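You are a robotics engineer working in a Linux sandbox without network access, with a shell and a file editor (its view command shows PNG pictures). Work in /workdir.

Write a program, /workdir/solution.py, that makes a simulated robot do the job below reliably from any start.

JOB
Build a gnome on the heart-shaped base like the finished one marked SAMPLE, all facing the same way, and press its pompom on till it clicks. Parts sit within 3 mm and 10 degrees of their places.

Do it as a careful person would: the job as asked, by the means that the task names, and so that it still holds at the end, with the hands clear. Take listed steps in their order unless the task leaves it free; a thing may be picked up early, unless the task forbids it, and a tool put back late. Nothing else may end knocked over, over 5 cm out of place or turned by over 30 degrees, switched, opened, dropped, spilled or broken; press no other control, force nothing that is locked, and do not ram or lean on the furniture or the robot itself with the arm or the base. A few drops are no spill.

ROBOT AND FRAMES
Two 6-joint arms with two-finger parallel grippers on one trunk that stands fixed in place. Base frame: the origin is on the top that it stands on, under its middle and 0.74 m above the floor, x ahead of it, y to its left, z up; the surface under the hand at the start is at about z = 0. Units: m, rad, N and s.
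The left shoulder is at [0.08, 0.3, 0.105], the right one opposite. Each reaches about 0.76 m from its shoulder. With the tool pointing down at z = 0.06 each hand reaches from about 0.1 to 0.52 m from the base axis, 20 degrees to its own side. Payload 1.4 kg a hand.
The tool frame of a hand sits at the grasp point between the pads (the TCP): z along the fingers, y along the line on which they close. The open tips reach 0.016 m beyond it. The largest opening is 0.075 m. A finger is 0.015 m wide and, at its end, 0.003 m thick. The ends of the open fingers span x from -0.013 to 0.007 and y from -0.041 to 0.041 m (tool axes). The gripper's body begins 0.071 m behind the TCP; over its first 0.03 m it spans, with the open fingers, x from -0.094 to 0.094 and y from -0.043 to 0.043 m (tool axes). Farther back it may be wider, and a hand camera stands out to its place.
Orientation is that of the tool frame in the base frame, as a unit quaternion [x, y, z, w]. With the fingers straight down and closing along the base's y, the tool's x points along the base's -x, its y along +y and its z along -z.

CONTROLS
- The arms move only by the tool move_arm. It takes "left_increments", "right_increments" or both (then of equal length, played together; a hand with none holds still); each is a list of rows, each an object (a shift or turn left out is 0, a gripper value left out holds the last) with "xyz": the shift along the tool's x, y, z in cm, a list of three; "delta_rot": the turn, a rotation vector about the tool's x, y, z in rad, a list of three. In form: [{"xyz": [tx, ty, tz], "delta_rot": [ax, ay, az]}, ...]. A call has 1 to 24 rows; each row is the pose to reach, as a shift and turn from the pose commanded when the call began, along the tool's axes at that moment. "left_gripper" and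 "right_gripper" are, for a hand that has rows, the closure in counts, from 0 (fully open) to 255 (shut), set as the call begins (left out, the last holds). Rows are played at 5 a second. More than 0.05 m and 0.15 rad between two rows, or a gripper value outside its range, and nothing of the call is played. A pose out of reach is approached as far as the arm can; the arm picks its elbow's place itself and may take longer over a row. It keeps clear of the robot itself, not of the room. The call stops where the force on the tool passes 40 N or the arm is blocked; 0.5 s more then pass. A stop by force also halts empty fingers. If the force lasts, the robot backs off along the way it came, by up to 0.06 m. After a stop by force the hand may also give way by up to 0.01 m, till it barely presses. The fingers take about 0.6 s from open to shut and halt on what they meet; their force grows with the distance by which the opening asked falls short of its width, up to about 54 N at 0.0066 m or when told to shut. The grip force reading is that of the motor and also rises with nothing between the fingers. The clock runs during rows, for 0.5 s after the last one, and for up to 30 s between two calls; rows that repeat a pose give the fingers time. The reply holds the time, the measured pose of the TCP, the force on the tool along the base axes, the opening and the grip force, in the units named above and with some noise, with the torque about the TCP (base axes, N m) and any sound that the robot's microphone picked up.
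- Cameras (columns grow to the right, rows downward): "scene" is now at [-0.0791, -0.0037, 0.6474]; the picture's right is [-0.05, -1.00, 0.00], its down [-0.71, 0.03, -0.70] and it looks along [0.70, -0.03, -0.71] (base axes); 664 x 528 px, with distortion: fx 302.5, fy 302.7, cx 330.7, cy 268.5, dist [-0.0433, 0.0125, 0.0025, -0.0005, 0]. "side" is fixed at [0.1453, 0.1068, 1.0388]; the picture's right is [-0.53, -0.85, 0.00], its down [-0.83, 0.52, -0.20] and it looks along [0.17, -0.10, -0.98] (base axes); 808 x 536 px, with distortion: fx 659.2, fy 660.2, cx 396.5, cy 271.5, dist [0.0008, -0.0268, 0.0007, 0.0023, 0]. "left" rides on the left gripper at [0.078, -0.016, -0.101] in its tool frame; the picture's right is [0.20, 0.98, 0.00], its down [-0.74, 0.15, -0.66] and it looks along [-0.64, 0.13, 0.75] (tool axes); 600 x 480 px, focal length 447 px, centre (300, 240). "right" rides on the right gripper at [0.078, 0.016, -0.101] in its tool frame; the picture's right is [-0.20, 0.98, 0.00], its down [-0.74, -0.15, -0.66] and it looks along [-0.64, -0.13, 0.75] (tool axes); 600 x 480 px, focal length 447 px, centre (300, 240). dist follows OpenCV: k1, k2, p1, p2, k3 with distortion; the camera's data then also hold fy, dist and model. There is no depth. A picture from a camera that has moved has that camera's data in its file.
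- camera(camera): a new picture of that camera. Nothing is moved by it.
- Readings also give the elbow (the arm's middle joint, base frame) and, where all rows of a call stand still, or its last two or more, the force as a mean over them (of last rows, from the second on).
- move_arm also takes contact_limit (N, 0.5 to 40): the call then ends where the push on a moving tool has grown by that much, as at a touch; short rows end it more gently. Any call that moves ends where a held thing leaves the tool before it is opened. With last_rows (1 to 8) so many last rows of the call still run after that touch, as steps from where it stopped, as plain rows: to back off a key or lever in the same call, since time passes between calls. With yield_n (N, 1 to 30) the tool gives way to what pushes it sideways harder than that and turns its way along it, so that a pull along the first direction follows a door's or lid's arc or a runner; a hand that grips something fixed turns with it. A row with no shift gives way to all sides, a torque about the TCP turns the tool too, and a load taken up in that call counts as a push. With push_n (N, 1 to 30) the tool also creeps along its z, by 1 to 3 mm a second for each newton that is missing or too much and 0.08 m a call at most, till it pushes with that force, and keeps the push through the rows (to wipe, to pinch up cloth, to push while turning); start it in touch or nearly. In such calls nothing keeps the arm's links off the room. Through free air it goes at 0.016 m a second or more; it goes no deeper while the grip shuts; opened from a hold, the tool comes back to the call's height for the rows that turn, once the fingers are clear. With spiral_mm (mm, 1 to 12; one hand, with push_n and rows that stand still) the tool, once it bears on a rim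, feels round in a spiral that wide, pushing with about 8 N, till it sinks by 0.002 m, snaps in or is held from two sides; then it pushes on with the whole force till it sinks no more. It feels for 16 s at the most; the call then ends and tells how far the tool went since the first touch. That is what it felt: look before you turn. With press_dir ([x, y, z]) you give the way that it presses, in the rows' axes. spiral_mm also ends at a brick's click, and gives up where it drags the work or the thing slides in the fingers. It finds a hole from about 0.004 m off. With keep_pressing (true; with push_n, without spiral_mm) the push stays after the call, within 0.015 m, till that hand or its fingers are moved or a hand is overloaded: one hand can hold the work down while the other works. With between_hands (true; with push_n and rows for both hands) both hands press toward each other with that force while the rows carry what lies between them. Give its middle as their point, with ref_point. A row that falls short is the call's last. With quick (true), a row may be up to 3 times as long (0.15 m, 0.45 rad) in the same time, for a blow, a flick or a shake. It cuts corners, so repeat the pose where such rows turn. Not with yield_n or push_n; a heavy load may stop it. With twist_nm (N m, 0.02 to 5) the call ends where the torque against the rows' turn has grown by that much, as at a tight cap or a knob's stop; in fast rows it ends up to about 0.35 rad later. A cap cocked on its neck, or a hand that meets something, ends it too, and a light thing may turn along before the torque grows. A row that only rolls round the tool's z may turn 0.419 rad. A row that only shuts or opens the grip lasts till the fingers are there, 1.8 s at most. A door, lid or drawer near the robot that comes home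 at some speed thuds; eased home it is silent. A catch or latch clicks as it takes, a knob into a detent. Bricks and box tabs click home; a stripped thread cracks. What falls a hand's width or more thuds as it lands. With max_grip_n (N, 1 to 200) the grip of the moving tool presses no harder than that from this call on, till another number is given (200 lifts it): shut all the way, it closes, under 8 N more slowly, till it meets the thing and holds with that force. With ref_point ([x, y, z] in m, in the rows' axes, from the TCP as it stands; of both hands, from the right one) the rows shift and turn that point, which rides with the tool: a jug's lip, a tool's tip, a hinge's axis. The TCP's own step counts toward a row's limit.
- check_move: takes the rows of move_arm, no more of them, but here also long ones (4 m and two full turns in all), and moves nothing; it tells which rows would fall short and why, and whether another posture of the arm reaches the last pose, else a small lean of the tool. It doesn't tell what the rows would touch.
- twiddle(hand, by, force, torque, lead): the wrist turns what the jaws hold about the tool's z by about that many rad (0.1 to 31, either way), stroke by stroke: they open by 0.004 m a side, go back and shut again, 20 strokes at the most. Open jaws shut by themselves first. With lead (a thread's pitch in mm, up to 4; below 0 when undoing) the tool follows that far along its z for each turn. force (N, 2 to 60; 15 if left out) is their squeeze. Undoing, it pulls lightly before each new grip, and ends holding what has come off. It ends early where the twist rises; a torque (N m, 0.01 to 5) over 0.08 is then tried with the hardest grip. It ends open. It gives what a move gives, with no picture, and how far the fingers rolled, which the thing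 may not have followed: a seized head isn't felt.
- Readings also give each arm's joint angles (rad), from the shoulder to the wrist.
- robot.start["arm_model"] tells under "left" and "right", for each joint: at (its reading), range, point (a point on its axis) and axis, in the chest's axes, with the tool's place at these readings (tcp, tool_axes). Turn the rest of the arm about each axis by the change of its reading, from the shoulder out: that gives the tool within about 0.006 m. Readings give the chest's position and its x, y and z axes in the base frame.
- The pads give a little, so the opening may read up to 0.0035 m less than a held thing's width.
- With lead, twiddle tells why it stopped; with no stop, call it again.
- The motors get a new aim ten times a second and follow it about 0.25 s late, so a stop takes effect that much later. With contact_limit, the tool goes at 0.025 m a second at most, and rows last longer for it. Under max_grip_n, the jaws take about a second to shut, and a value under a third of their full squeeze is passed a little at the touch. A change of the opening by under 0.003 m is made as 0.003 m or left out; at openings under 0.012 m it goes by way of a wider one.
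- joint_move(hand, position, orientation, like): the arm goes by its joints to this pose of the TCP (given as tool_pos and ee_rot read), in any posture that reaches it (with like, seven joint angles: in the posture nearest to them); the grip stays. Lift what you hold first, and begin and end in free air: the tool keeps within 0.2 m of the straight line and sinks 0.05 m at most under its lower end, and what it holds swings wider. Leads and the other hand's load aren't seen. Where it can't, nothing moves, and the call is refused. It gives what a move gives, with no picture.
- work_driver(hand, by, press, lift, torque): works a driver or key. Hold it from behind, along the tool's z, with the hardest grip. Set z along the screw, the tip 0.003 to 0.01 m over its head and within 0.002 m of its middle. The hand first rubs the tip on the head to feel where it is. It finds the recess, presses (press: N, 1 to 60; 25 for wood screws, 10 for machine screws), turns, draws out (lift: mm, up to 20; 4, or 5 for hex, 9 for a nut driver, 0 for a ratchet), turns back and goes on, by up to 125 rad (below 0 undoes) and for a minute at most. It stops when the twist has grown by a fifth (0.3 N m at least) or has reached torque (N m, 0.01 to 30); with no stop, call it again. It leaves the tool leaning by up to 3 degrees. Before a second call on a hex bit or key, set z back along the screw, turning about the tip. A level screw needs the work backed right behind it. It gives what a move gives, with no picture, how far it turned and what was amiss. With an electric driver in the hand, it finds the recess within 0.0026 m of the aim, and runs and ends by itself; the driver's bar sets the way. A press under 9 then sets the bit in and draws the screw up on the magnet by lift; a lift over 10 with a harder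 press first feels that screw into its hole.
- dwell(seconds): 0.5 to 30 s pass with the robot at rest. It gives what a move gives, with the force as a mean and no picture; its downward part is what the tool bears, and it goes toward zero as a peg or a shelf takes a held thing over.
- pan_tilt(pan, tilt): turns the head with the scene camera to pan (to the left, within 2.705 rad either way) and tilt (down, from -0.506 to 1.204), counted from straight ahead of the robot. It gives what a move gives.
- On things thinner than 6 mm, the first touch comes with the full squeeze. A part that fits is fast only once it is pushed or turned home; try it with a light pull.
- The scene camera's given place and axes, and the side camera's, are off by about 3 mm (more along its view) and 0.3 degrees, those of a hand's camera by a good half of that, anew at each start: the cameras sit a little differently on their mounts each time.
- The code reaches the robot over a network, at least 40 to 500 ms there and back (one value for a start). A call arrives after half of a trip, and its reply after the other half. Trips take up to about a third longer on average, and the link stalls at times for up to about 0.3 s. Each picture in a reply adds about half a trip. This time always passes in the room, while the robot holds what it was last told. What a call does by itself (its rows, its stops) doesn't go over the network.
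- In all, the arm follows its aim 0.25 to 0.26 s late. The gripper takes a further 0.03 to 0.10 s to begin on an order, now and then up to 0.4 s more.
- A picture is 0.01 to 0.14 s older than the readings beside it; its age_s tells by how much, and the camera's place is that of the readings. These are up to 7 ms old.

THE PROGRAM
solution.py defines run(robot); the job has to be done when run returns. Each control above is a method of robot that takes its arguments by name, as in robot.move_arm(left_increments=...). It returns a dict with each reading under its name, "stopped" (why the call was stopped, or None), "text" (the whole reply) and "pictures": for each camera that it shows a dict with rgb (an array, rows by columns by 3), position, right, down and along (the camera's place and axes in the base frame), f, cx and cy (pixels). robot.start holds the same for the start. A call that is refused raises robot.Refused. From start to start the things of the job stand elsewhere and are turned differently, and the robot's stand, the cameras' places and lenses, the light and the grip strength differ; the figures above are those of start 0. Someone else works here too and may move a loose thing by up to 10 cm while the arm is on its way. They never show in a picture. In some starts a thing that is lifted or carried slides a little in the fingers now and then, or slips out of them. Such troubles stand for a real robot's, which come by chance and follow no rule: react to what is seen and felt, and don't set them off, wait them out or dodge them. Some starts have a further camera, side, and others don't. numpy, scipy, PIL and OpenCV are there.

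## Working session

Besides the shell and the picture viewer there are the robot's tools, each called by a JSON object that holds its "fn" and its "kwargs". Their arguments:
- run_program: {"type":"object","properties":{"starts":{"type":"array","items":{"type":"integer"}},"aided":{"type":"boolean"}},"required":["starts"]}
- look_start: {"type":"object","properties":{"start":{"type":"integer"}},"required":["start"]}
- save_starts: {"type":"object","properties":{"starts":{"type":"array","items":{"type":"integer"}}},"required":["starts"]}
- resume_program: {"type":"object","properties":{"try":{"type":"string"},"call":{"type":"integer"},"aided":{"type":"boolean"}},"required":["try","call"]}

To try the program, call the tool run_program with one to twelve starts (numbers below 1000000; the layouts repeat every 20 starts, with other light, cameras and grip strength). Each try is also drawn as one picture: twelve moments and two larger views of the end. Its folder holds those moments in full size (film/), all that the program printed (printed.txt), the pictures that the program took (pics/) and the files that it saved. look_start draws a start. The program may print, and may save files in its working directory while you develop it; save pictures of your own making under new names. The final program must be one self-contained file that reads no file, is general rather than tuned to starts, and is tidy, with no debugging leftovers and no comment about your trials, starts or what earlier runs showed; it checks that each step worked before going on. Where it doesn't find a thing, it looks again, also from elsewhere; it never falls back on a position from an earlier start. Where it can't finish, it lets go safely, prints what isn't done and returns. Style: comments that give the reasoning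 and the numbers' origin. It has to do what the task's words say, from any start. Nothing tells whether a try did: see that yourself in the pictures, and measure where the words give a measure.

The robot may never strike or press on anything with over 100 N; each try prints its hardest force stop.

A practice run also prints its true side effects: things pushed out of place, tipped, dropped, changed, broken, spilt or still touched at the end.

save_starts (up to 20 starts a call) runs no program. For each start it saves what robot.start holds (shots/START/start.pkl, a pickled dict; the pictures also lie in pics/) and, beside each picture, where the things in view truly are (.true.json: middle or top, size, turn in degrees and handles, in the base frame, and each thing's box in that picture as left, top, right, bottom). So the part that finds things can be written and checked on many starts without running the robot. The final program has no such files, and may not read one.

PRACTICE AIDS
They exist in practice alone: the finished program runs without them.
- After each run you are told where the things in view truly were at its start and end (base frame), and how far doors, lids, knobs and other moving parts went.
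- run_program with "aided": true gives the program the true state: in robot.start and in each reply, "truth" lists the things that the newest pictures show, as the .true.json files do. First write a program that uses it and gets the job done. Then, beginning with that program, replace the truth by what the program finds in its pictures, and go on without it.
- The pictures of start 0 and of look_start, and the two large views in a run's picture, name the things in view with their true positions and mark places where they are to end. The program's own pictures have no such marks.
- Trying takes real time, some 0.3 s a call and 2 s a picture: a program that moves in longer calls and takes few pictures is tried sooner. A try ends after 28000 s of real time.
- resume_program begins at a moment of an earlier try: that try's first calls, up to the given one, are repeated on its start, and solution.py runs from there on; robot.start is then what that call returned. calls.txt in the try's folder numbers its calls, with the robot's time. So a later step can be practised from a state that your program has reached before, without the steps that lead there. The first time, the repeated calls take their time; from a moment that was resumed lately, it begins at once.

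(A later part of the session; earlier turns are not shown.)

```bash
cd /workdir; cat src/60_search.py src/70_room.py src/75_arms.py
```

```text
# ---------------------------------------------------------------- search
# Colours are log(red / green), log(green / blue) and log brightness, each less that of the
# grey table, which takes out the light and the camera's cast. Given are mean and deviation.

COLOURS = {"base": ((0.11, 0.24, 0.18), (0.05, 0.06, 0.28)), "board": ((0.20, 0.335, -0.1), (0.05, 0.06, 0.25)),
           "shoes": ((0.03, 0, -1.1), (0.12, 0.12, 0.35)), "body": ((0.05, -0.08, 0), (0.06, 0.04, 0.25)),
           "beard": ((0, 0, 0.33), (0.06, 0.06, 0.18)), "nose": ((0.17, 0.16, 0.19), (0.06, 0.06, 0.25)),
           "stake": ((0.54, -0.17, -0.07), (0.15, 0.08, 0.3)), "hat": ((0.75, -0.05, -0.44), (0.25, 0.12, 0.35)),
           "pompom": ((0.24, -0.12, 0.25), (0.1, 0.06, 0.3)), "plinth": ((-0.045, -0.085, -0.23), (0.04, 0.04, 0.25))}


def heart_paint(height):
    edge = mirrored(HEART)[::2] - [0, 10]
    return [("base", 1, level(np.vstack([0.85 * edge, 0.4 * edge]) + [0, 10], height)),
            ("base", -1, level(1.2 * edge + [0, 10], height))]


def board_paint(height):
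    edge = np.vstack([rectangle(190, 200), rectangle(190, 70), rectangle(70, 200)])
    return [("board", 1, level(0.87 * edge, height)), ("board", -1, level(1.2 * edge, height))]


def part_paint(name, inner, radius, height):
    return [(name, 1, np.array(inner, float)), (name, -1, level(circle(radius, corners=8), height))]


# Points of each thing that have its colour (weight 1), and points round it that do not (-1).
PAINT = {
    "base": heart_paint(20),
    "sample": heart_paint(50) + [("hat", 1, np.array([(*POST, z) for z in (150, 165, 180, 195)])),
                                 ("plinth", 1, level(mirrored([[40, -75], [80, -75], [80, -45]]), 30))],
    "beard board": board_paint(15),
    "hat board": board_paint(28),
    "shoes": part_paint("shoes", np.vstack([level(circle(13, corners=4), 14), level(rectangle(32, 16, (0, -30)), 9)]),
                        60, 8),
    "body": part_paint("body", level(circle(14, corners=6), 28), 50, 28),
    "beard": part_paint("beard", np.vstack([level(circle(14, corners=6), 10), [(0, -25, 8), (0, -35, 0)]]), 60, 6),
    "nose": part_paint("nose", level(circle(3, corners=4), 16), 18, 16),
    "stake": part_paint("stake", [(x, 0, z) for x in (-16, 16) for z in (84, 93)], 45, 85),
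    "hat": part_paint("hat", [(0, 0, 40), (0, 0, 55), *level(circle(10, corners=4), 18)], 50, 25),
    "pompom": part_paint("pompom", level(circle(5, corners=4), 12), 24, 12),
}
ROUND = ("body", "nose", "hat", "pompom")
TABLE_TOP = np.mgrid[0.06:0.68:0.004, -0.58:0.58:0.004]


def ground(belief, spots):
    """Height of what a part would stand on at each spot: a board or the table."""
    height = np.zeros(len(spots))
    for board in set(BOARD_HEIGHT) & set(belief.things()):
        local = put(inv(belief.pose(board)), level(spots, 0))
        height[np.all(abs(local[:, :2]) < (0.095, 0.1), 1)] = BOARD_HEIGHT[board]
    return height


class Search:
    """Looks for one thing by its colours, in those parts of a picture that no other thing explains."""

    def __init__(self, belief, picture, camera, name):
        self.belief, self.picture, self.camera, self.name = belief, picture, camera, name
        self.eye = belief.pose(camera)
        # A board is nearly square: the parts on it tell its front.
        self.paint = PAINT[name] + [(part, 0.3, PAINT[part][0][2] + spot) for part, (board, spot) in STOCK.items()
                                    if board == name and belief.parent.get(part, name) == name]
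        logs = np.log(cv2.GaussianBlur(picture.rgb.astype(np.float32), (0, 0), 1) + 4)
        colours = np.dstack([logs[..., 0] - logs[..., 1], logs[..., 1] - logs[..., 2], logs.mean(2)])
        # Most of the table is bare, so the median is its own colour.
        pixels = picture.project(self.eye, level(TABLE_TOP[:, 10::5, 30:-30:5].reshape(2, -1).T, 0))
        u, v = pixels[picture.inside(pixels)].astype(int).T
        colours -= np.median(colours[v, u], 0)
        free = self.unexplained()
        self.likeness = {key: free * np.exp(-0.5 * (((colours - COLOURS[key][0]) / COLOURS[key][1]) ** 2).sum(2))
                         for key, _, _ in self.paint}

    def unexplained(self):
        belief, free = self.belief, np.ones(self.picture.rgb.shape[:2], np.float32)
        skipped = belief.family(self.name) + list(BOARD_HEIGHT) * (self.name in SEAT)
        for other in set(belief.things() + ["left fingers", "right fingers"]) - set(skipped):
            for piece in belief.model(other):
                points = put(belief.pose(other), piece.points)
                if ((points - self.eye[:3, 3]) @ self.eye[:3, 2]).min() > 0.01:
                    cv2.fillConvexPoly(free, cv2.convexHull(np.int32(self.picture.project(self.eye, points))), 0)
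        return free

    def share(self, paint, spots, R):
        """How much of the paint is seen if the thing stands at each of the spots, turned by R."""
        total = 0
        for colour, weight, points in paint:
            pixels = self.picture.project(self.eye, spots[:, None] + points @ R.T * MM)
            u, v = np.round(pixels).astype(int).clip(0, self.picture.size - 1).T
            total = total + weight * (self.likeness[colour][v, u].T * self.picture.inside(pixels, 0)).mean(1)
        return total / sum(weight for _, weight, _ in paint if weight > 0)

    def share_where_believed(self):
        T = self.belief.pose(self.name)
        return self.share(self.paint, T[:3, 3] + level(circle(3 * MM, corners=6), 0), T[:3, :3]).max()

    def places(self):
        step = 1 if self.name in SEAT else 2
        spots = TABLE_TOP[:, ::step, ::step].reshape(2, -1).T
        spots = np.c_[spots, ground(self.belief, spots) * (self.name in SEAT)]
        yaws = np.zeros(1) if self.name in ROUND else np.arange(36) * 10 * DEG
        rough = np.max([self.share(self.paint, spots, rot_z(yaw)) for yaw in yaws[::6]], 0)
        spots = spots[np.argsort(-rough)[:800]]
        scores = np.array([self.share(self.paint, spots, rot_z(yaw)) for yaw in yaws])
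        found = []
        while len(found) < 5 and scores.max() > 0.2:
            k, i = np.unravel_index(scores.argmax(), scores.shape)
            found.append((scores[k, i], standing(*spots[i], yaws[k])))
            scores[np.ix_(abs(wrap(yaws - yaws[k])) < 25 * DEG, norm(spots - spots[i], 1) < 0.02)] = 0
        return found

    def best(self):
        """The likeliest pose anywhere on the table and the boards, or None. The edges decide among the few best."""
        doubt = np.diag(sigmas((5, 5, 0.5), (0.2, 0.2, 0.1 if self.name in ROUND else 7)) ** 2)
        screens, rated = self.belief.screens(self.name), []
        for share, T in self.places():
            match = Match(self.picture, self.eye, MODELS[self.name], T, doubt, screens)
            if match.quality > 0.45 or self.name in SEAT:
                rated.append((share + match.quality * (0.4 if self.name in SEAT else 1),
                              nudged(T, match.twist) if match.quality > 0.45 else T))
        return max(rated, key=lambda entry: entry[0])[1] if rated else None


# ---------------------------------------------------------------- free room
# An arm is a cloud of spheres (x, y, z, radius). The fingers are exact; the rest is padded,
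# the more the farther it is from them, so that one least clearance serves for all of it.

@lru_cache(32)
def hand_spheres(hand, opening):
    spheres = []
    for z in (15.6, 12, 8, 4, 0, -5, -11, -18, -26, -36, -48):
        low, high, inner, outer = (np.interp(-z, -FINGER[:, 0], FINGER[:, k]) for k in range(1, 5))
        spheres += [(x, side * (opening / MM / 2 + y), z, 0.4 + max(0, -z) / 25) for side in (1, -1)
                    for y in (inner, outer) for x in np.linspace(low, high, 3 + int(max(0, -z) / 15))]
    spheres += [(x, y, -73, 16) for x in np.linspace(-85, 10, 8) for y in np.linspace(-54, 54, 9)]
    spheres += [(-44, 0, z, 40) for z in (-105, -135, -166)]
    # The camera, a cube of 26 mm, and its stalk.
    spheres += [(80, -16 * SIDE[hand], -106, 23)] + [(x, -16 * SIDE[hand], -108, 13) for x in (5, 25, 45)]
    return np.array(spheres) * MM


def link_spheres(hand, q):
    _, (foot, shoulder, elbow, wrist, centre, _), _ = linkage(hand, q)
    points = np.vstack([np.linspace(centre, wrist, 2), np.linspace(wrist, elbow, 6)[1:],
                        np.linspace(elbow, shoulder, 5)[1:], foot + np.outer((0.03, 0.07, 0.11), UP)])
    # check_move keeps the hand 65 mm from the axis of the arm's foot.
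    return np.c_[points, [0.047] * 11 + [0.065] * 3]


def spheres_at(T, spheres):
    return np.c_[put(T, spheres[:, :3]), spheres[:, 3]]


def gap(spheres, others):
    apart = cdist(spheres[:, :3], others[:, :3]) - others[:, 3]
    return apart.min(1) - spheres[:, 3]


def surface(name):
    """Some points on a thing, as spheres."""
    points = np.vstack([piece.points[::len(piece.points) // 40 + 1] for piece in MODELS[name]
                        if isinstance(piece, Solid)])
    return np.c_[points, np.zeros(len(points))]


# The head's mast; and the table's top, whose walls stand behind and to the left.
MAST = np.array([[-0.05, 0, z, 0.05] for z in np.arange(0, 0.7, 0.06)])
FARTHEST, WIDEST = 0.68, 0.60


class Room:
    """What one arm must keep clear of, as now believed. `touching` are things that it is meant to touch."""

    def __init__(self, belief, hand, opening=None, touching=(), loaded=True, other_q=None):
        self.belief, self.hand, other = belief, hand, OTHER[hand]
        self.own = self.cloud(hand, belief.opening[hand] if opening is None else opening, loaded)
        other_q = belief.q[other] if other_q is None else other_q
        self.other = np.vstack([spheres_at(belief.tool_at(other, other_q), self.cloud(other, belief.opening[other])),
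                                link_spheres(other, other_q)])
        # The robot stops its arms short of each other by itself, so these keep 15 mm more.
        self.other = np.vstack([self.other[::-2] + [0, 0, 0, 0.015], MAST])
        self.things = [(MODELS[name], inv(belief.pose(name))) for name in belief.things()
                       if belief.root(name) is None and name not in touching]

    def cloud(self, hand, opening, loaded=True):
        back = inv(self.belief.pose(hand))
        return np.vstack([hand_spheres(hand, round(opening, 3))]
                         + [spheres_at(back @ self.belief.pose(name), surface(name))
                            for name in self.belief.family(hand)[1:] if loaded])

    def clearance(self, postures):
        """The least distance to anything, for each posture."""
        hands = np.array([spheres_at(self.belief.tool_at(self.hand, q), self.own) for q in postures])
        links = np.array([link_spheres(self.hand, q) for q in postures])
        own_arm = [gap(hand[hand[:, 3] > 0.01], link[-6:]).min() for hand, link in zip(hands, links)]
        spheres = np.concatenate([hands, links[:, :7]], 1).reshape(-1, 4)
        points = spheres[:, :3]
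        free = np.min([points[:, 2], FARTHEST - points[:, 0], WIDEST - points[:, 1]], 0)
        for model, back in self.things:
            local = put(back, points)
            near = np.flatnonzero(norm(local[:, :2], 1) < 0.2)
            for piece in model:
                if isinstance(piece, Solid):
                    free[near] = np.minimum(free[near], piece.distance(local[near]))
        free -= spheres[:, 3]
        free[::3] = np.minimum(free[::3], gap(spheres[::3], self.other))
        return np.minimum(free.reshape(len(postures), -1).min(1), own_arm)

    def sweep(self, start, end):
        """How far the hand goes between two postures, counting its turn at a lever of 10 cm."""
        twist = twist_to(forward(self.hand, end), forward(self.hand, start))
        return norm(twist[:3]) + 0.1 * norm(twist[3:])

    def detours(self, q):
        """Postures above a given one and drawn back from it, leaning out as far as the wrist then has to."""
        T = forward(self.hand, q)
        back = unit((arm_foot(self.hand) - T[:3, 3]) * [1, 1, 0])
        for up, away in ((0.03, 0), (0.07, 0), (0.12, 0), (0.18, 0.02), (0.02, 0.07), (0.08, 0.08), (0.15, 0.12)):
            q = inverse(self.hand, shifted(T, up * UP + away * back))
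            yield q.clip(JOINT_MIN + 0.1, JOINT_MAX - 0.1)

    def route(self, goal, wanted=0.012):
        """The shortest of some ways by straight lines in joint space that keeps clear, or None."""
        ends = [self.belief.q[self.hand], goal]
        at_ends = np.minimum(self.clearance(ends) - 1.5 * MM, wanted)
        if at_ends[1] < -MM:
            return None
        postures = [ends[0], *self.detours(ends[0]), *self.detours(goal), parked(self.hand), goal]
        last = len(postures) - 1

        @lru_cache(None)
        def is_free(i, j):
            line = np.linspace(postures[i], postures[j], 3 + int(self.sweep(postures[i], postures[j]) / 0.012))
            # Close to its ends a way need be only about as clear as they are.
            needed = [min(wanted, *(room + 0.15 * self.sweep(q, end) for room, end in zip(at_ends, ends)))
                      for q in line]
            return np.all(self.clearance(line) > needed)

        lengths = np.array([[self.sweep(a, b) + 0.03 for b in postures] for a in postures])
        while True:
            total, before = dijkstra(lengths, indices=0, return_predecessors=True)
            if np.isinf(total[last]):
                return None
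            way = [last]
            while way[0]:
                way.insert(0, before[way[0]])
            blocked = next(((i, j) for i, j in zip(way, way[1:]) if not is_free(i, j)), None)
            if blocked is None:
                return [postures[i] for i in way[1:]]
            lengths[blocked] = lengths[blocked[::-1]] = np.inf


def parked(hand):
    """High and out to the side, where the arm hides nothing from the head."""
    return inverse(hand, pose(attitude(0.65 * SIDE[hand], 0.45), (0.24, 0.44 * SIDE[hand], 0.21)))


# ---------------------------------------------------------------- moving

class Trouble(Exception):
    """A step did not work. The things are looked over again before the next try."""


# How far each joint stays behind its command through friction, in radians.
FRICTION = np.array([6, 12, 10, 9, 8, 7]) * 1e-3


class Arms:
    """Moves the arms through joint postures, and tells the belief what they read.

    Rows count from the pose last commanded, which is not told; it is kept here as `goal`, the
    posture meant, plus `lead`, by which the command runs ahead of it to overcome the friction.
    """

    def __init__(self, robot, belief):
        self.robot, self.belief, self.reply = robot, belief, robot.start
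        self.goal = dict(belief.q)
        self.lead = {hand: np.zeros(6) for hand in SIDE}

    def send(self, hand, postures, **options):
        """Play one call of rows."""
        base = forward(hand, self.goal[hand] + self.lead[hand])
        rows = []
        for q in postures:
            self.lead[hand] = (self.lead[hand] + 3 * (q - self.goal[hand])).clip(-FRICTION, FRICTION)
            self.goal[hand] = q
            row = inv(base) @ forward(hand, q + self.lead[hand])
            rows.append({"xyz": (100 * row[:3, 3]).tolist(), "delta_rot": turn_of(row[:3, :3]).tolist()})
        self.reply = self.robot.move_arm(**{hand + "_increments": rows}, **options)
        self.belief.opening[hand] = self.reply[hand + "_gripper_width"]
        q = inverse(hand, read_pose(self.reply, hand))
        self.belief.moved(hand, np.array(postures) + q - postures[-1])
        if self.reply["stopped"]:
            self.goal[hand], self.lead[hand] = q, np.zeros(6)
            raise Trouble(f"the {hand} arm was stopped: {self.reply['stopped']}")

    def play(self, hand, postures, **options):
        """Play rows, and one more for the arm to come to rest."""
        postures = [*postures, postures[-1]]
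        for first in range(0, len(postures), 24):
            self.send(hand, postures[first:first + 24], **options)

    def trim(self, hand):
        """Take what the arm missed its goal by as an error of the command, which the next move makes good."""
        self.goal[hand] = self.belief.q[hand]

    def eased(self, hand, start, end, pace=0.04):
        """Rows along a straight line in joint space, starting and ending slowly."""
        poses = [forward(hand, q) for q in np.linspace(start, end, 9)]
        steps = 8 * np.array([twist_to(b, a) for a, b in zip(poses, poses[1:])])
        count = 1 + int(np.pi / 2 * max(norm(steps[:, :3], 1).max() / pace, norm(steps[:, 3:], 1).max() / (2.6 * pace)))
        return [start + (end - start) * (1 - np.cos(np.pi * (k + 1) / count)) / 2 for k in range(count)]

    def travel(self, hand, goal, opening=None):
        """Go to a posture by a way that is clear of everything; False if there is none."""
        way = Room(self.belief, hand, opening).route(goal)
        if way is None:
            return False
        self.trim(hand)
        rows = []
        for q in way:
            rows += self.eased(hand, rows[-1] if rows else self.goal[hand], q)
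        self.play(hand, rows, **({} if opening is None else {hand + "_gripper": self.counts(opening)}))
        return True

    def follow(self, hand, poses):
        """Take the tool through true poses."""
        postures = [self.belief.joints_for(hand, T) for T in poses]
        self.play(hand, [q.clip(JOINT_MIN + 0.015, JOINT_MAX - 0.015) for q in postures])

    def shift(self, hand, twist, pace=0.01):
        """Move the tool's goal in a straight line, whatever holds the tool back."""
        start = self.belief.tool_at(hand, self.goal[hand])
        count = 1 + int(max(norm(twist[:3]), 0.1 * norm(twist[3:])) / pace)
        self.follow(hand, [nudged(start, twist * (k + 1) / count) for k in range(count)])

    def rise(self, hand, height, pace=0.01):
        self.shift(hand, np.r_[height * UP, 0, 0, 0], pace)

    def glide(self, hand, T, pace=0.01):
        """Take the free tool in a straight line from where it has got to."""
        self.trim(hand)
        self.shift(hand, twist_to(T, self.belief.pose(hand)), pace)

    @staticmethod
    def counts(opening):
        return int(np.clip(round(255 * (1 - opening / FULL_OPENING)), 0, 255))

    def open(self, hand, opening):
        self.send(hand, [self.goal[hand]], **{hand + "_gripper": self.counts(opening)})

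    def shut(self, hand, force):
        self.send(hand, [self.goal[hand]] * 2, max_grip_n=force, **{hand + "_gripper": 255})
        return self.belief.opening[hand]
```

```bash
cd /workdir; cat src/80_plans.py src/85_builder.py
```

```text
# ---------------------------------------------------------------- grips
# A grip is a pose of the tool in the part's frame. The jaws close level on the part's axis, the
# fingers lean by a pitch and come from an azimuth (0 is from the part's front), in degrees.

def grips(heights, azimuths, pitches, pad=(0, 0, 9), axis=(0, 0)):
    """All such grips, each with its cost: the first azimuth and pitch are the best."""
    found = []
    for (height, azimuth), pitch in product(np.broadcast(heights, azimuths), pitches):
        R = attitude((90 + azimuth) * DEG, pitch * DEG)
        cost = abs(pitch - pitches[0]) / 30 + (abs(azimuth) / 25 if len(azimuths) < 12 else 0)
        found.append((cost, pose(R, (np.array([*axis, height]) - R @ pad) * MM)))
    return found


ALL_ROUND = range(0, 360, 15)
BALL_PAD = (0.5, 0, 11.5)

# Width between the jaws; height above its seat at which it meets its post, pin or hole; how far
# off it may then be along its own x and y (all in metres); the grips.
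Handling = namedtuple("Handling", "width entry play grips")
HANDLING = {
    # Coming in aslant, a finger has to pass over a toe, so those grips are higher.
    "shoes": Handling(40.2 * MM, (POST_TOP - 20) * MM, 1.3 * MM,
                      grips((13, 13, 13, 16.5, 16.5, 19.5, 19.5), (0, 10, -10, 20, -20, 30, -30), (50, 43, 36, 28, 20))),
    "body": Handling(55 * MM, (POST_TOP - 36) * MM, 1.3 * MM, grips(20, ALL_ROUND, (42, 50, 35))),
    "beard": Handling(45.1 * MM, (POST_TOP - 91) * MM, 1.3 * MM, grips(11.4, (0, 8, -8, 15, -15), (36, 43, 28, 50))),
    "nose": Handling(19 * MM, 7.05 * MM, 0.75 * MM, grips(16, ALL_ROUND, (30, 38, 22, 46), BALL_PAD)),
    "stake": Handling(54.2 * MM, 17 * MM, 0.6 * MM, grips(89, (0,), (20, 12, 28, 36, 44))),
    "hat": Handling(44.5 * MM, (POST_TOP - 103) * MM, 1.3 * MM, grips(13, ALL_ROUND, (46, 53, 40))),
    "pompom": Handling(24.9 * MM, 8.9 * MM, 0.75 * MM, grips(11.5, ALL_ROUND, (42, 50, 34, 58), BALL_PAD)),
    "base": Handling(9 * MM, 0, 0, grips(118, (0, 90, 180, 270) * 3, (36, 28, 44, 52), axis=POST)[:16]),
}
Plan = namedtuple("Plan", "cost hand grip opening turn")

# A part is carried, and an empty hand comes in, this far above where it would touch.
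HEADROOM = 0.02
LIFT = 0.04


def opening_for(name):
    return min(FULL_OPENING, HANDLING[name].width + 0.03)


def seat_of(belief, name, turn=0.0):
    parent, spot = SEAT[name]
    return belief.pose(parent) @ offset(spot) @ standing(0, 0, 0, turn)


def column(belief, hand, T, heights):
    """Postures for a pose of the tool raised by each of the heights, or None if one is out of reach."""
    postures = [belief.joints_for(hand, shifted(T, height * UP), 0.05) for height in heights]
    return None if any(q is None for q in postures) else postures


def strain(postures, clearance):
    """Cost of postures that come near a limit of the joints or near anything else."""
    postures = np.array(postures)
    spare = np.minimum(postures - JOINT_MIN, JOINT_MAX - postures).min()
    return max(0, 1 - spare / 0.25) + 0.6 * abs(postures[:, 4] - np.pi / 2).max() + max(0, 1 - clearance / 0.008)


def lowest_release(room, T, entry):
    """How far above its seat the hand has to let a part go, for the post not to meet the gripper; or None."""
    for height in np.arange(0, min(0.036, entry / 3), 0.004):
        postures = column(room.belief, room.hand, T, [height])
        if postures and room.clearance(postures)[0] > (0.004 if height else 0.0008):
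            return height
    return None


def ways_to_set(room, name, grip):
    """(cost, turn) for each way in which a part held by this grip can be set in its place."""
    entry = HANDLING[name].entry
    for turn in np.array(ALL_ROUND if name in BALL_HEIGHT else [0]) * DEG:
        T = seat_of(room.belief, name, turn) @ grip
        # The hand comes from the gnome's front half, so that it doesn't hide the nose's hole behind the post.
        if name == "nose" and T[:3, 2] @ seat_of(room.belief, name)[:3, 1] < 0.2:
            continue
        postures = column(room.belief, room.hand, T, (entry / 2, entry + HEADROOM))
        drop = lowest_release(room, T, entry) if postures else None
        if drop is not None:
            yield drop / 0.025 + strain(postures, room.clearance(postures).min()), turn


def plan_for(belief, name):
    """The best hand and grip that take a part from where it is and set it in its place, or None."""
    plans, opening = [], opening_for(name)
    for hand in SIDE:
        alone = belief.supposing(postures={OTHER[hand]: parked(OTHER[hand])})
        taking = Room(alone, hand, opening)
        setting = Room(alone, hand, HANDLING[name].width + 0.002, touching=[name])
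        for cost, grip in HANDLING[name].grips:
            postures = column(belief, hand, belief.pose(name) @ grip, (0, HEADROOM, LIFT))
            clearance = taking.clearance(postures).min() if postures else 0
            if clearance > 0.0012:
                plans += [Plan(cost + strain(postures, clearance) + more, hand, grip, opening, turn)
                          for more, turn in ways_to_set(setting, name, grip)]
    return min(plans, key=lambda plan: plan.cost, default=None)


# ---------------------------------------------------------------- turning the base

def sweep_of(start, shift, turn, count):
    """Poses of the base while it is shifted and turned evenly."""
    return [nudged(start, np.r_[shift, 0, 0, 0, turn] * share) for share in np.linspace(0, 1, count)]


def plate_clearance(belief, poses):
    rim = np.vstack([put(T, level(mirrored(HEART), z) * MM) for T in poses for z in (10, 20)])
    return min(piece.distance(put(inv(belief.pose(name)), rim)).min() for name in belief.things()
               if name not in belief.family("base") and belief.root(name) is None
               for piece in MODELS[name] if isinstance(piece, Solid))


def plan_turn(belief, shift, turn):
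    """The best hand and grip on the post for shifting and turning the base, or None."""
    plans, opening = [], opening_for("base")
    poses = sweep_of(belief.pose("base"), shift, turn, 5)
    for hand in SIDE:
        alone = belief.supposing(postures={OTHER[hand]: parked(OTHER[hand])})
        for cost, grip in HANDLING["base"].grips:
            columns = [column(belief, hand, T @ grip, (0, 0.03)) for T in poses]
            if all(columns):
                clearance = min(Room(alone.supposing({"base": poses[k]}), hand, opening).clearance(columns[k]).min()
                                for k in (0, 2, 4))
                if clearance > 0.003:
                    plans.append(Plan(cost + strain(sum(columns, []), clearance), hand, grip, opening, turn))
    return min(plans, key=lambda plan: plan.cost, default=None)


# ---------------------------------------------------------------- viewpoints

def view_merit(belief, lens, hand, q, names, focus, beside):
    """How much of the named things a posture shows; best seen crosswise to a camera at `beside`."""
    belief = belief.supposing(postures={hand: q})
    eye = belief.pose(hand + " camera")
    merit = sum(np.log(3 + len(outline(lens, eye, MODELS[name], belief.pose(name), belief.screens(name), 4)[0]))
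                for name in names)
    ray = unit(focus - eye[:3, 3])
    if beside is not None:
        merit += 2 * np.log(0.1 + norm(np.cross(unit(ray * [1, 1, 0]), unit((focus - beside) * [1, 1, 0]))))
    # Looking down by 30 degrees shows both the heights of things and their tops.
    return merit - ((np.arcsin(-ray[2]) - 30 * DEG) / (30 * DEG)) ** 2


def viewpoints(belief, lens, hand, names, focus, beside=None, others=()):
    """(merit, posture) for a hand's camera to watch things from, best first. `others`: the other arm's postures."""
    rooms = [Room(belief, hand, FULL_OPENING, other_q=q) for q in (belief.q[OTHER[hand]], *others)]
    mount, found = belief.local[hand + " camera"], []
    plane = np.arctan2(*(focus - arm_foot(hand))[1::-1])
    for azimuth, pitch, distance, dip in product(range(-84, 85, 12), (15, 28, 40, 52), (0.21, 0.25, 0.29, 0.34), (0.1, 0.3)):
        R = attitude(plane + azimuth * DEG, pitch * DEG) @ mount[:3, :3]
        # The fingers hide the picture's lower part, so the focus goes above its middle.
        q = belief.joints_for(hand, pose(R, focus - distance * R @ unit([0, -dip, 1])) @ inv(mount), 0.08)
        if q is not None and all(room.clearance([q])[0] > 0.018 for room in rooms):
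            found.append((view_merit(belief, lens, hand, q, names, focus, beside), q))
    return sorted(found, key=lambda view: -view[0])


# ---------------------------------------------------------------- the job

# How far a thing may be off without notice: sliding in the fingers, standing free, or seated.
SLIDE = sigmas(3, 5)
NUDGE = sigmas((4, 4, 0.1), (0.05, 0.05, 4))
RATTLE = sigmas((0.4, 0.4, 4), (1, 1, 2))
GRIP_FORCE = 40
# Pan and tilt of the head. The first view holds the whole table; the others are for looking again.
HEAD_VIEWS = ((-0.08, 0.9), (-0.5, 0.95), (0.35, 0.95), (0, 1.15), (-0.1, 0.7))


class Builder:
    def __init__(self, robot):
        self.robot, self.belief = robot, Belief(robot.start)
        self.arms = Arms(robot, self.belief)
        self.lens = {hand: Picture(robot.start["pictures"][hand]) for hand in SIDE}
        self.head_view, self.seated = None, []

    # ------------------------------------------------------------ looking

    def picture(self, camera):
        return Picture(self.robot.camera(camera=camera)["pictures"][camera])

    def leeway(self, name):
        return SLIDE if self.belief.parent[name] in SIDE else RATTLE if name in self.seated else NUDGE

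    def look(self, hand, *wanted):
        """Learn from a hand's camera; True if it shows all wanted things where they are now believed."""
        belief, camera = self.belief, hand + " camera"
        picture = self.picture(hand)
        if not belief.family(hand)[1:]:
            belief.see(picture, camera, hand + " fingers")
        eye = belief.pose(camera)
        shown = {name: len(outline(picture, eye, MODELS[name], belief.pose(name), belief.screens(name), 6)[0])
                 for name in belief.things() if norm(belief.pose(name)[:3, 3] - eye[:3, 3]) < 0.45}
        # What shows most comes first: it corrects the camera, and so narrows the search for the rest.
        seen = [name for name in sorted(shown, key=lambda name: -shown[name] * (3 if name in wanted else 1))
                if (shown[name] > 15 or name in wanted) and belief.see(picture, camera, name, self.leeway(name))]
        return set(wanted) <= set(seen)

    def expect(self, hand, *names):
        if not self.look(hand, *names):
            raise Trouble(f"the {hand} camera doesn't show the {' and the '.join(names)}")

    def watch(self, hand, names, focus, beside=None, others=(), near=None):
        """Bring a hand's camera to a view of some things, if possible one close to the posture `near`."""
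        belief = self.belief
        near, room = belief.q[hand] if near is None else near, Room(belief, hand)
        views = viewpoints(belief, self.lens[hand], hand, names, focus, beside, others)
        for _, q in sorted(views, key=lambda view: 3 * room.sweep(view[1], near) - view[0])[:6]:
            if self.arms.travel(hand, q, FULL_OPENING):
                return
        raise Trouble(f"the {hand} camera can't be brought to the {names[0]}")

    def locate(self, picture, name):
        """Find a thing in the head's picture: where it was, or else anywhere."""
        belief = self.belief
        if name in STOCK and name not in belief.local and STOCK[name][0] in belief.local:
            belief.place(name, STOCK[name][0], offset(STOCK[name][1]), sigmas((1, 1, 0.2), (0.1, 0.1, 1)))
        search = Search(belief, picture, "scene camera", name)
        if name in belief.local:
            if name not in SEAT and belief.see(picture, "scene camera", name, NUDGE):
                return True
            if name in SEAT and search.share_where_believed() > 0.1:
                return True
        T = search.best()
        if T is None or (name in SEAT and search.places()[0][0] < 0.55):
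            return name in SEAT and name in belief.local
        belief.sight(name, "scene camera", T, sigmas((3, 3, 0.2), (0.05, 0.05, 4)))
        belief.see(picture, "scene camera", name)
        return True

    def survey(self):
        """Look the table over from the head, with the arms out of the way."""
        belief = self.belief
        for hand in SIDE:
            self.go(hand, parked(hand))
        missing = [name for name in ("beard board", "hat board", "base", "sample", *SEAT)
                   if name not in self.seated and not (name in belief.local and belief.root(name))]
        for view in HEAD_VIEWS:
            if view != self.head_view:
                self.robot.pan_tilt(pan=view[0], tilt=view[1])
            picture = self.picture("scene")
            if view != self.head_view:
                belief.place("scene camera", None, picture.told, sigmas(4, 0.35))
            self.head_view = view
            missing = [name for name in missing if not self.locate(picture, name)]
            if not missing:
                return
        raise Trouble(f"the {' and the '.join(missing)} can't be found")

    # ------------------------------------------------------------ handling

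    def go(self, hand, q, opening=None, then=()):
        """Travel to a posture. The other arm is parked if it is in the way of that or of the postures `then`."""
        belief, other = self.belief, OTHER[hand]
        crowded = any(Room(belief, other, other_q=later).clearance([belief.q[other]])[0] < 0.015 for later in (q, *then))
        if crowded or not self.arms.travel(hand, q, opening):
            self.arms.travel(other, parked(other))
            if not self.arms.travel(hand, q, opening):
                raise Trouble(f"the {hand} arm has no clear way")

    def settle(self, hand, frame, target, play, tries=5):
        """Nudge a hand till its tool, or the part that it holds, is within `play` of a pose."""
        belief = self.belief
        for attempt in range(tries + 1):
            miss = twist_to(target, belief.pose(frame))
            if norm(miss[:2]) < play and abs(miss[2]) < max(play, 0.8 * MM) and norm(miss[3:]) < 0.8 * DEG:
                return True
            if attempt < tries:
                self.arms.glide(hand, target @ inv(belief.pose(frame)) @ belief.pose(hand), 0.005)
        return False

    def take(self, name, plan):
        """Close a hand on a thing, looking again at each step down."""
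        belief, arms, hand = self.belief, self.arms, plan.hand

        def tool(height):
            return shifted(belief.pose(name) @ plan.grip, height * UP)

        above = belief.joints_for(hand, tool(LIFT))
        if Room(belief, OTHER[hand], other_q=above).clearance([belief.q[OTHER[hand]]])[0] < 0.06:
            self.go(OTHER[hand], parked(OTHER[hand]))
        self.watch(hand, [name], put(belief.pose(name), MODELS[name][0].middle), near=above)
        self.expect(hand, name)
        self.go(hand, belief.joints_for(hand, tool(LIFT)), plan.opening, [belief.joints_for(hand, tool(0))])
        for height in (HEADROOM, 0.005):
            self.expect(hand, name)
            arms.glide(hand, tool(height))
        self.expect(hand, name)
        self.settle(hand, hand, tool(0), 0.5 * MM if name in BALL_HEIGHT else 1.2 * MM)
        width = arms.shut(hand, GRIP_FORCE)
        if not -0.004 < width - HANDLING[name].width < 0.002:
            raise Trouble(f"the {hand} hand closed on {width / MM:.0f} mm, not on the {name}")
        belief.hang(name, hand)
        belief.loosen(name, sigmas((0.4, 0.8, 0.4), 1))

    def release(self, name, hand, parent):
        belief = self.belief
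        belief.hang(name, parent)
        self.arms.open(hand, opening_for(name))
        self.arms.rise(hand, 0.03)

    def turn_base(self):
        """Turn the base by its post till it faces as the sample does."""
        belief, arms = self.belief, self.arms
        for _ in range(5):
            turn = wrap(yaw_of(belief.pose("sample")) - yaw_of(belief.pose("base")))
            if abs(turn) < 3 * DEG:
                return
            plan, shift = self.plan_base(turn)
            self.take("base", plan)
            hand, start = plan.hand, belief.pose("base")
            grip = inv(belief.local["base"])
            count = 3 + int(abs(plan.turn) / 0.08)
            arms.rise(hand, 0.01, 0.004)
            arms.follow(hand, [shifted(T, 0.01 * UP) @ grip for T in sweep_of(start, shift, plan.turn, count)[1:]])
            self.look(hand, "base")
            T = belief.pose("base")
            arms.glide(hand, standing(T[0, 3], T[1, 3], -MM, yaw_of(start) + plan.turn) @ inv(belief.local["base"]), 0.003)
            self.release("base", hand, None)
            belief.stand("base", 0, sigmas((1.5, 1.5, 0.2), (0.05, 0.05, 1)))
            self.expect(hand, "base")

    def plan_base(self, turn):
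        """A grip and a shift for the whole turn, or else for as much of it as can be made."""
        belief = self.belief
        start = belief.pose("base")
        for share in (1, 0.6, 0.35):
            for shift in np.vstack([[0, 0], circle(0.012, corners=8), circle(0.025, corners=8)]):
                if plate_clearance(belief, sweep_of(start, shift, share * turn, 12)[3:]) > 0.012:
                    plan = plan_turn(belief, shift, share * turn)
                    if plan:
                        return plan, shift
                    break
        raise Trouble("there is no room to turn the base")

    def pick(self, name):
        plan = plan_for(self.belief, name)
        if plan is None:
            raise Trouble(f"no grip reaches the {name} and its place")
        self.take(name, plan)
        self.arms.rise(plan.hand, LIFT)
        self.expect(plan.hand, name)
        return plan

    def insert(self, name, plan):
        """Set a held part in its place, while the other hand's camera watches from the side."""
        belief, arms = self.belief, self.arms
        hand, watcher, parent = plan.hand, OTHER[plan.hand], SEAT[name][0]
        _, entry, play, _ = HANDLING[name]

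        def place(height):
            return shifted(seat_of(belief, name, plan.turn), height * UP)

        def tool(height):
            return place(height) @ inv(belief.local[name])

        def miss(height):
            return twist_to(belief.pose(name), place(height))

        def look():
            self.look(hand, name)
            self.expect(watcher, name, parent)

        low = belief.joints_for(hand, tool(0))
        self.go(hand, belief.joints_for(hand, tool(entry + HEADROOM)), then=[low])
        hovering = belief.supposing(postures={hand: belief.joints_for(hand, tool(entry))})
        self.watch(watcher, [name, parent], place(entry)[:3, 3], hovering.pose(hand + " camera")[:3, 3], [low])
        look()
        arms.glide(hand, tool(entry + 0.007), 0.006)
        look()
        for attempt in range(10):
            self.settle(hand, name, place(entry + 0.002), 0.5 * play)
            look()
            if norm(miss(entry)[:2]) > 0.7 * play and attempt % 3 < 2:
                continue
            arms.trim(hand)
            depth = miss(entry)[2] + 0.005
            arms.rise(hand, -depth, 0.003)
            belief.loosen("base", sigmas((0.3, 0.3, 0), (0, 0, 0.3)))
            look()
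            if miss(entry)[2] < -0.002:
                break
            arms.rise(hand, depth)
        else:
            raise Trouble(f"the {name} doesn't go in")
        drop = lowest_release(Room(belief, hand, touching=[name], loaded=False), tool(0), entry) or 0
        while miss(drop)[2] > 0.002:
            before = miss(drop)[2]
            arms.glide(hand, tool(drop + max(0, before - 0.025)), 0.006)
            if before - miss(drop)[2] < min(0.5 * before, 0.008):
                break
        belief.loosen("base", sigmas((1, 1, 0), (0, 0, 1)))
        look()
        if name == "pompom":
            self.press(hand)
        self.release(name, hand, parent)
        belief.place(name, parent, inv(belief.pose(parent)) @ place(0), sigmas((0.3, 0.3, 0.2), (0.3, 0.3, 2)))
        belief.loosen("base", sigmas((1, 1, 0), (0, 0, 1)))
        self.seated.append(name)
        self.expect(watcher, name, parent)

    def press(self, hand):
        for _ in range(8):
            self.arms.rise(hand, -0.004, 0.002)
            print(self.arms.reply["text"])

    def build(self):
        arms, belief = self.arms, self.belief
        for hand in SIDE:
            arms.rise(hand, 0.06, 0.02)
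        self.survey()
        for hand, names in (("left", ["beard board", "body", "shoes"]), ("right", ["hat board", "hat", "pompom"]),
                            ("right", ["sample"])):
            self.watch(hand, names, belief.pose(names[0])[:3, 3] + 0.03 * UP)
            self.expect(hand, names[0])
        self.turn_base()
        for name in SEAT:
            self.insert(name, self.pick(name))
        for hand in SIDE:
            self.go(hand, parked(hand))
```

```bash
cd /workdir; for f in mk.py hook.py s_on.py s_a.py ov.py off.py shape2.py t25.py; do echo "#### $f"; cat dev/$f; done
```

```text
#### mk.py
# mk.py [run call] [extra.py]: build solution.py with the harness
import sys,glob,pickle,base64
a=sys.argv[1:]; s=''.join(open(f).read() for f in sorted(glob.glob('src/[0-8]*.py')))+open('dev/hook.py').read()
if a and a[0][0].isdigit():
    D=pickle.load(open(glob.glob(f'runs/{a[0]}*/dbg.pkl')[0],'rb')); s+=f'STATE={base64.b64encode(D["ckpt"][int(a[1])])!r}; CALL0={a[1]}\n'; a=a[2:]
for f in a: s+=open(f).read()
open('solution.py','w').write(s); compile(s,'s','exec')
#### hook.py
# ---- development harness
import pickle, traceback, time, base64, zlib
np.set_printoptions(precision=1,suppress=True,linewidth=200,floatmode='fixed')
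NAMES={'base':'gnome base','shoes':'gnome shoe block','body':'gnome body','beard':'gnome beard','nose':'gnome nose','hat':'gnome hat','stake':'heart stake','pompom':'pink pompom','sample':'sample gnome','beard board':'beard board','hat board':'hat board'}
class Spy:
    def __init__(s,robot): s.r=robot; s.start=robot.start; s.Refused=robot.Refused; s.n=CALL0; s.last=None; s.pic=None; s.t=0
    def __getattr__(s,k):
        def f(**a):
            s.n+=1; r=getattr(s.r,k)(**a); s.last=r; s.t=r.get('clock',s.t)
            if k=='camera': PICS.append(s.n); s.pic=(s.n,{x:y for x,y in r['pictures'][a['camera']].items() if x!='rgb'},r.get('truth'))
            if r.get('stopped') or r.get('sound') or r.get('sounds') or 'sound' in r['text']: say('!!',r.get('stopped'),[l for l in r['text'].split('\n') if 'sound' in l or 'stop' in l])
            return r
        return f
LOOKS=[]; PICS=[]; LINES=[]; SEEN=[]; CALL0=0; STATE=None; CKPT={}; DEPTH=[0]
def say(*a): LINES.append('%3d %4.0f '%(SPY.n,SPY.t)+' '.join(str(x) for x in a))
_absorb=Belief.absorb; _see=Belief.see
def absorb(s,name,cam,m): s._m=m; _absorb(s,name,cam,m)
def see(s,pic,cam,name,moved_by=None):
    s._m=None; r=_see(s,pic,cam,name,moved_by); m=s._m; del s._m
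    if r is not None: SEEN.append(f"{name.replace(' fingers','F').replace(' board','B')}:"+(f'{m.quality:.2f}/{m.count}/{m.surprise:.0f}' if r else 'X'))
    return r
Belief.absorb=absorb; Belief.see=see
def snap(b): return dict(belief=copy(b.belief).__dict__,goal=b.arms.goal,lead=b.arms.lead,rest={k:v for k,v in b.__dict__.items() if k not in('robot','belief','arms','lens')})
def held_miss(b):
    B=b.belief; o=''
    for n in SEAT:
        if n in B.local and B.parent[n] in SIDE and SEAT[n][0] in B.local:
            S=seat_of(B,n); e=twist_to(B.pose(n),S)
            if norm(e[:2])<.02: o+=f' [{n} xy {(S[:3,:3].T@e[:3])[:2]*1000} z {e[2]*1000:.1f} (entry{(e[2]-HANDLING[n].entry)*1000:+.1f}) rot {S[:3,:3].T@e[3:]/DEG}]'
    return o
def wrapm(cls,name,before=None,after=None):
    f=getattr(cls,name)
    def g(s,*a,**k):
        if before: before(s,*a,**k)
        r=f(s,*a,**k)
        if after: after(s,r,*a,**k)
        return r
    setattr(cls,name,g)
def logged(b,cam):
    B=b.belief; LOOKS.append(dict(n=SPY.pic[0],data=SPY.pic[1],truth=SPY.pic[2],cam=cam,eye=B.pose(cam+' camera'),poses={n:B.pose(n) for n in B.things()+['left fingers','right fingers']},opening=dict(B.opening),q=dict(B.q)))
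def a_look(b,r,hand,*w): logged(b,hand); say('look',hand[0],'' if r else 'MISSING',*SEEN,held_miss(b)); SEEN.clear()
def a_survey(b,r,*a): logged(b,'scene'); say('survey',*SEEN,{n:(np.round(b.belief.pose(n)[:3,3]*1000).astype(int).tolist(),round(yaw_of(b.belief.pose(n))/DEG)) for n in b.belief.things()}); SEEN.clear()
def a_send(A,r,hand,postures,**o):
    B=A.belief; e=twist_to(forward(hand,B.q[hand]),forward(hand,postures[-1]))
    say('  move',hand[0],len(postures),'at',np.round(B.pose(hand)[:3,3]*1000).astype(int),'err',e[:3]*1000,'F',A.reply[hand+'_wrist_force'],'w %.1f'%(B.opening[hand]*1000),held_miss(BUILDER))
def b_take(b,name,plan):
    R=plan.grip[:3,:3]; say('== take',name,plan.hand,'cost %.1f az %.0f pitch %.0f turn %.0f'%(plan.cost,wrap(np.arctan2(R[1,2],R[0,2])-np.pi/2)/DEG,np.arccos(-R[2,2])/DEG,plan.turn/DEG))
def ckpt(tag):
    def f(b,name=None,*a): CKPT[SPY.n]=zlib.compress(pickle.dumps((tag,name,[tuple(x) for x in a],snap(b)))); say('== CKPT',tag,name)
    return f
wrapm(Builder,'look',after=a_look); wrapm(Builder,'survey',after=a_survey); wrapm(Arms,'send',after=a_send); wrapm(Builder,'take',before=b_take)
wrapm(Builder,'pick',before=ckpt('pick')); wrapm(Builder,'insert',before=ckpt('insert')); wrapm(Builder,'turn_base',before=ckpt('turn'))
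_ti=Trouble.__init__
def ti(s,*a): _ti(s,*a); say('TROUBLE',*a,*SEEN); SEEN.clear()
Trouble.__init__=ti
def restore(blob):
    tag,name,a,S=pickle.loads(zlib.decompress(base64.b64decode(blob))); b=Builder.__new__(Builder); b.robot=SPY
    b.belief=Belief.__new__(Belief); b.belief.__dict__.update(S['belief']); b.arms=Arms.__new__(Arms); b.arms.__dict__.update(robot=SPY,belief=b.belief,reply=SPY.start,goal=S['goal'],lead=S['lead'])
    b.__dict__.update(S['rest']); v=Picture(dict(rgb=np.zeros((480,600,3),np.uint8),f=447,cx=300,cy=240,right=[1,0,0],down=[0,1,0],along=[0,0,1],position=[0,0,0])); b.lens=dict(left=v,right=v)
    return b,tag,name,[Plan(*x) for x in a]
def script(b,tag,name,a): b.build()
def run(robot):
    global SPY,BUILDER
    SPY=Spy(robot)
    try:
        if STATE: BUILDER,*rest=restore(STATE)
        else: BUILDER,rest=Builder(SPY),(None,None,None)
        script(BUILDER,*rest)
    except Exception: say(traceback.format_exc()[-900:])
    finally:
        open('log.txt','w').write('\n'.join(LINES)+'\n'); pickle.dump(dict(pics=PICS,looks=LOOKS,ckpt=CKPT),open('dbg.pkl','wb'))
        print('\n'.join(l for l in LINES if 'TROUBLE' in l or 'Traceback' in l or '!!' in l)[-1200:])
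#### s_on.py
def script(b,tag,name,a):
    names=list(SEAT)
    if tag=='turn': b.turn_base(); name=names[0]
    for n in names[names.index(name):]:
        b.insert(n,a[0] if tag=='insert' and n==name else b.pick(n))
    for hand in SIDE: b.go(hand,parked(hand))
#### s_a.py
def script(b,tag,name,a):
    B,A=b.belief,b.arms; h='left'
    def rep(t):
        b.look(h,name); say('REP',t,A.reply.get('left_grasp_force'),A.reply.get('left_gripper_width'),twist_to(B.local[name],inv(a[0].grip))*1000)
    for k in range(3):
        A.reply=b.robot.dwell(seconds=4); rep('dwell')
    b.watch('right',[name],B.pose(name)[:3,3],B.pose('left camera')[:3,3]); b.look('right',name)
    for k in range(8):
        A.rise(h,.01); rep('rise')
    b.look('right',name)
    for k in range(3):
        for y in (.2,0):
            b.go(h,B.joints_for(h,pose(attitude(-.3,50*DEG),(.3,y+.1,.16))))
        rep('carry')
#### ov.py
# ov.py run cols scale n[:x:y:half] ... : overlays of the belief on the pictures
exec(open('dev/shape2.py').read())
import sys
def looks(run):
    d=glob.glob(f'runs/{run}*')[0]; D=pickle.load(open(d+'/dbg.pkl','rb')); out={}
    files=[f for f in sorted(glob.glob(d+'/pics/*.png'),key=lambda f:int(f.split('/')[-1].split('_')[0])) if '/000_' not in f]
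    ns=D.get('pics',[e['n'] for e in D['looks']]); by=dict(zip(ns[::-1],files[::-1]))
    for e in D['looks']: e['file']=by[e['n']]; out[e['n']]=e
    return out
def pic(e): return Picture({**e['data'],'rgb':cv2.imread(e['file'])[...,::-1]})
def mods(e): return {n:(MODELS[n] if n in MODELS else hand_model(round(e['opening'][n.split()[0]],4)),T) for n,T in e['poses'].items()}
if __name__=='__main__' and 'NOOV' not in globals():
    L=looks(sys.argv[1]); ims=[]; sc=float(sys.argv[3])
    for a in sys.argv[4:]:
        raw=a.endswith('r'); a=a.rstrip('r').split(':'); e=L[int(a[0])]; v=pic(e); z=2 if len(a)==1 else 4
        im=draw(v,e['eye'],[] if raw else list(mods(e).values()),z=z,flip=e['cam']!='scene')
        if len(a)>1:
            c=v.project(e['eye'],put(e['poses'][a[1]],A([0,0,float(a[2])*MM]))); c=(v.size-1-c if e['cam']!='scene' else c)*z; h=int(a[3])*z
            im=cv2.getRectSubPix(im,(int(2.5*h),2*h),(float(c[0]),float(c[1])))
        im=cv2.resize(im,(int(600*sc),int(480*sc)),interpolation=cv2.INTER_AREA); cv2.putText(im,a[0]+e['cam'][0],(3,14),0,.5,(0,255,255),1); ims.append(im)
    tile(ims,int(sys.argv[2]))
#### off.py
# offline access to checkpoints
exec(open('dev/shape2.py').read())
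exec(open('dev/hook.py').read())
np.set_printoptions(precision=2,suppress=True,linewidth=170)
class _S: start=None; n=0; t=0
SPY=_S()
def state(run,call):
    global BUILDER
    D=pickle.load(open(glob.glob(f'runs/{run}*/dbg.pkl')[0],'rb')); r=restore(base64.b64encode(D['ckpt'][call])); BUILDER=r[0]; return r
#### shape2.py
import glob,pickle,json,time
for f in sorted(glob.glob('src/[1-8]*.py')): exec(open(f).read())
np.set_printoptions(precision=3,suppress=True,linewidth=170)
A=np.array
def load(run): return pickle.load(open(glob.glob(f'runs/{run}*/log.pkl')[0],'rb'))
def truth(r):
    t=r['truth']; t=t['things'] if isinstance(t,dict) else t
    return {o['name']:o for o in t}
def true_pose(o): return standing(o['centre'][0],o['centre'][1],o['foot_top_z'][0],o['yaw']*DEG)
def tooltf(read,h): return pose(Rotation.from_quat(read[h+'_ee_rot']).as_matrix(),read[h+'_tool_pos'])
def tile(ims,cols,out='a',sc=1):
    ims=list(ims)
    while len(ims)%cols: ims.append(ims[0]*0)
    im=np.vstack([np.hstack(ims[i:i+cols]) for i in range(0,len(ims),cols)])
    cv2.imwrite(f'v/{out}.png',cv2.resize(im,None,fx=sc,fy=sc,interpolation=cv2.INTER_AREA))
def draw(v,C,items,others=(),z=2,flip=True):
    im=cv2.resize(v.rgb[...,::-1],None,fx=z,fy=z,interpolation=cv2.INTER_CUBIC)
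    for i,(m,T) in enumerate(items):
        W,uv,n,I=outline(v,C,m,T,list(others)+[(a,b,1e-4) for j,(a,b) in enumerate(items) if j!=i])
        if not len(W): continue
        d,w=v.probe(uv,n,1.2)
        for p,ww in zip((uv+.5)*z-.5,w): cv2.circle(im,tuple(np.round(p*8).astype(int)),8,(0,200,0) if ww>.3 else (255,0,255),-1,cv2.LINE_AA,3)
    return im[::-1,::-1].copy() if flip else im
def snap_cam(D,its,reach):
    v,C=D['v'],D['C']; o=[outline(v,C,m,T,D.get('occ',lambda C:[])(C)) for m,T in its]; uv=np.vstack([a[1] for a in o]); n=np.vstack([a[2] for a in o])
    S=v.slide(uv,n,reach); y,x=np.unravel_index(S.argmax(),S.shape); v._nearness=None
    a,b=[C[:3,:3]@unit(np.r_[(uv.mean(0)+s-v.centre)/v.f,1]) for s in (0,A([x,y])-reach)]
    D['C']=nudged(C,np.r_[0,0,0,np.cross(b,a)]); return A([x,y])-reach,S.max()
def fit_shape(build,par,free,data,sigs=(3,2,1.5,1,1,1),pw=.3):
    p0=dict(par)
    for sg in sigs:
        n=len(free); H=np.eye(n)*pw; g=pw*A([p0[k]-par[k] for k in free],float); back=[]; tot=[]
        I0=build(par); Ip=[build({**par,k:par[k]+.02}) for k in free]
        for D in data:
            v,C=D['v'],D['C']; Js=[];ds=[];ws=[]
            its=D['pick'](I0); itp=[D['pick'](P) for P in Ip]
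            for i,(m,T) in enumerate(its):
                ot=D.get('occ',lambda C:[])(C)+[(a,b,1e-4) for j,(a,b) in enumerate(its) if j!=i]
                W,uv,nn,I=outline(v,C,m,T,ot)
                if not len(W): continue
                d,w=v.probe(uv,nn,sg); G=v.slope(C,W,nn); Jc=-np.c_[G,np.cross(W-C[:3,3],G)]
                def dist(m2,T2):
                    out=np.zeros(len(W)); eye=put(inv(T2),C[:3,3])
                    for k in set(I):
                        if m2[k].points.shape==m[k].points.shape and np.array_equal(m2[k].points,m[k].points) and np.array_equal(T,T2): continue
                        a,b=m2[k].edges(eye); sel=I==k
                        if not len(a): continue
                        a=v.project(C,put(T2,a)); b=v.project(C,put(T2,b)); ab=b-a; p=uv[sel][:,None]
                        t=np.clip(((p-a)*ab).sum(2)/((ab*ab).sum(1)+1e-12),0,1); q=a+t[...,None]*ab-p
                        j=(q*q).sum(2).argmin(1); out[sel]=(q[np.arange(len(j)),j]*nn[sel]).sum(1)
                    return out
                Jp=np.stack([np.clip(dist(*P[i])/.02,-12,12) for P in itp],1) if n else np.zeros((len(W),0))
                Js.append(np.c_[Jp,Jc]); ds.append(d); ws.append(w)
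            J=np.vstack(Js);d=np.concatenate(ds);w=np.concatenate(ws); tot.append((w.mean(),np.sqrt((w*d*d).sum()/w.sum()))); D['q']=w.mean()
            w=w/max(1,sg*.7)**2; prior=D['prior']
            M=J.T@(J*w[:,None]); r=J.T@(w*d); P=np.diag([1/prior[0]**2]*3+[1/prior[1]**2]*3)
            Ci=np.linalg.inv(M[n:,n:]+P); rc=r[n:]-P@twist_to(C,D['C0'])
            H+=M[:n,:n]-M[:n,n:]@Ci@M[n:,:n]; g+=r[:n]-M[:n,n:]@Ci@rc; back.append((Ci,rc,M[n:,:n]))
        dp=np.linalg.solve(H,g) if n else np.zeros(0)
        for k,x in zip(free,dp): par[k]+=x
        for D,(Ci,rc,B) in zip(data,back): D['C']=nudged(D['C'],Ci@(rc-B@dp))
    print(np.mean(tot,0),{k:round(float(par[k]),2) for k in free})
    if n: print('weak',{k:s for k,s in zip(free,np.round(np.sqrt(np.diag(np.linalg.inv(H))),2).tolist()) if s>.25})
    return par
#### t25.py
NOMAIN2=1
exec(open('dev/t18.py').read())
def world(s):
    st=pickle.load(open(f'shots/{s}/start.pkl','rb')); tr={}
    for f in glob.glob(f'shots/{s}/pics/*.true.json'): tr.update({o['name']:o for o in json.load(open(f))['things']})
    if s<10:
        for e in load(f'007_start{s+20}'): tr={**truth(e),**tr}
    B=Belief(st)
    for h in SIDE: B.q[h]=parked(h)
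    for n in ('base','sample','beard board','hat board'):
        if n=='beard board' and NAMES[n] not in tr: return None
        o=tr[NAMES[n]]; T=tpose(n,o); T[2,3]=0; B.place(n,None,T,sigmas(1,1))
    for n,(b,p) in STOCK.items(): B.place(n,b,offset(p),sigmas(1,1))
    if NAMES['nose'] in tr:
        c=tr[NAMES['nose']]['centre']
        if c[2]<.016: B.place('nose',None,standing(c[0],c[1],0),sigmas(1,1))
    return B,st
def describe(B,n,p):
    if p is None: return f'{n}: NONE'
    R=p.grip[:3,:3]; return '%s:%s c%.1f a%.0f p%.0f'%(n,p.hand[0],p.cost,wrap(np.arctan2(R[1,2],R[0,2])-np.pi/2)/DEG,np.arccos(-R[2,2])/DEG)
if 'NOMAIN3' not in globals():
  for s in range(20):
    W=world(s)
    if W is None: print(s,'?'); continue
    B,st=W; t=time.time(); out=[]; T=B.pose('base'); final=standing(*T[:3,3],yaw_of(B.pose('sample')))
    d=T[:3,3]-arm_foot('left'); friendly=standing(*T[:3,3],np.arctan2(d[1],d[0])-np.pi/2+.3)
    for n in SEAT:
        B.local['base']=friendly if n in ('shoes','body','beard','nose') else final
        p=plan_for(B,n); out.append(describe(B,n,p))
        if n in ('shoes','beard'): out[-1]+='/%.1f'%(getattr(plan_for(B.supposing({'base':final}),n),'cost',9))
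        B.place(n,SEAT[n][0],offset(SEAT[n][1]),sigmas(1,1))
    print(s,'%.0fs'%(time.time()-t),*out)
```

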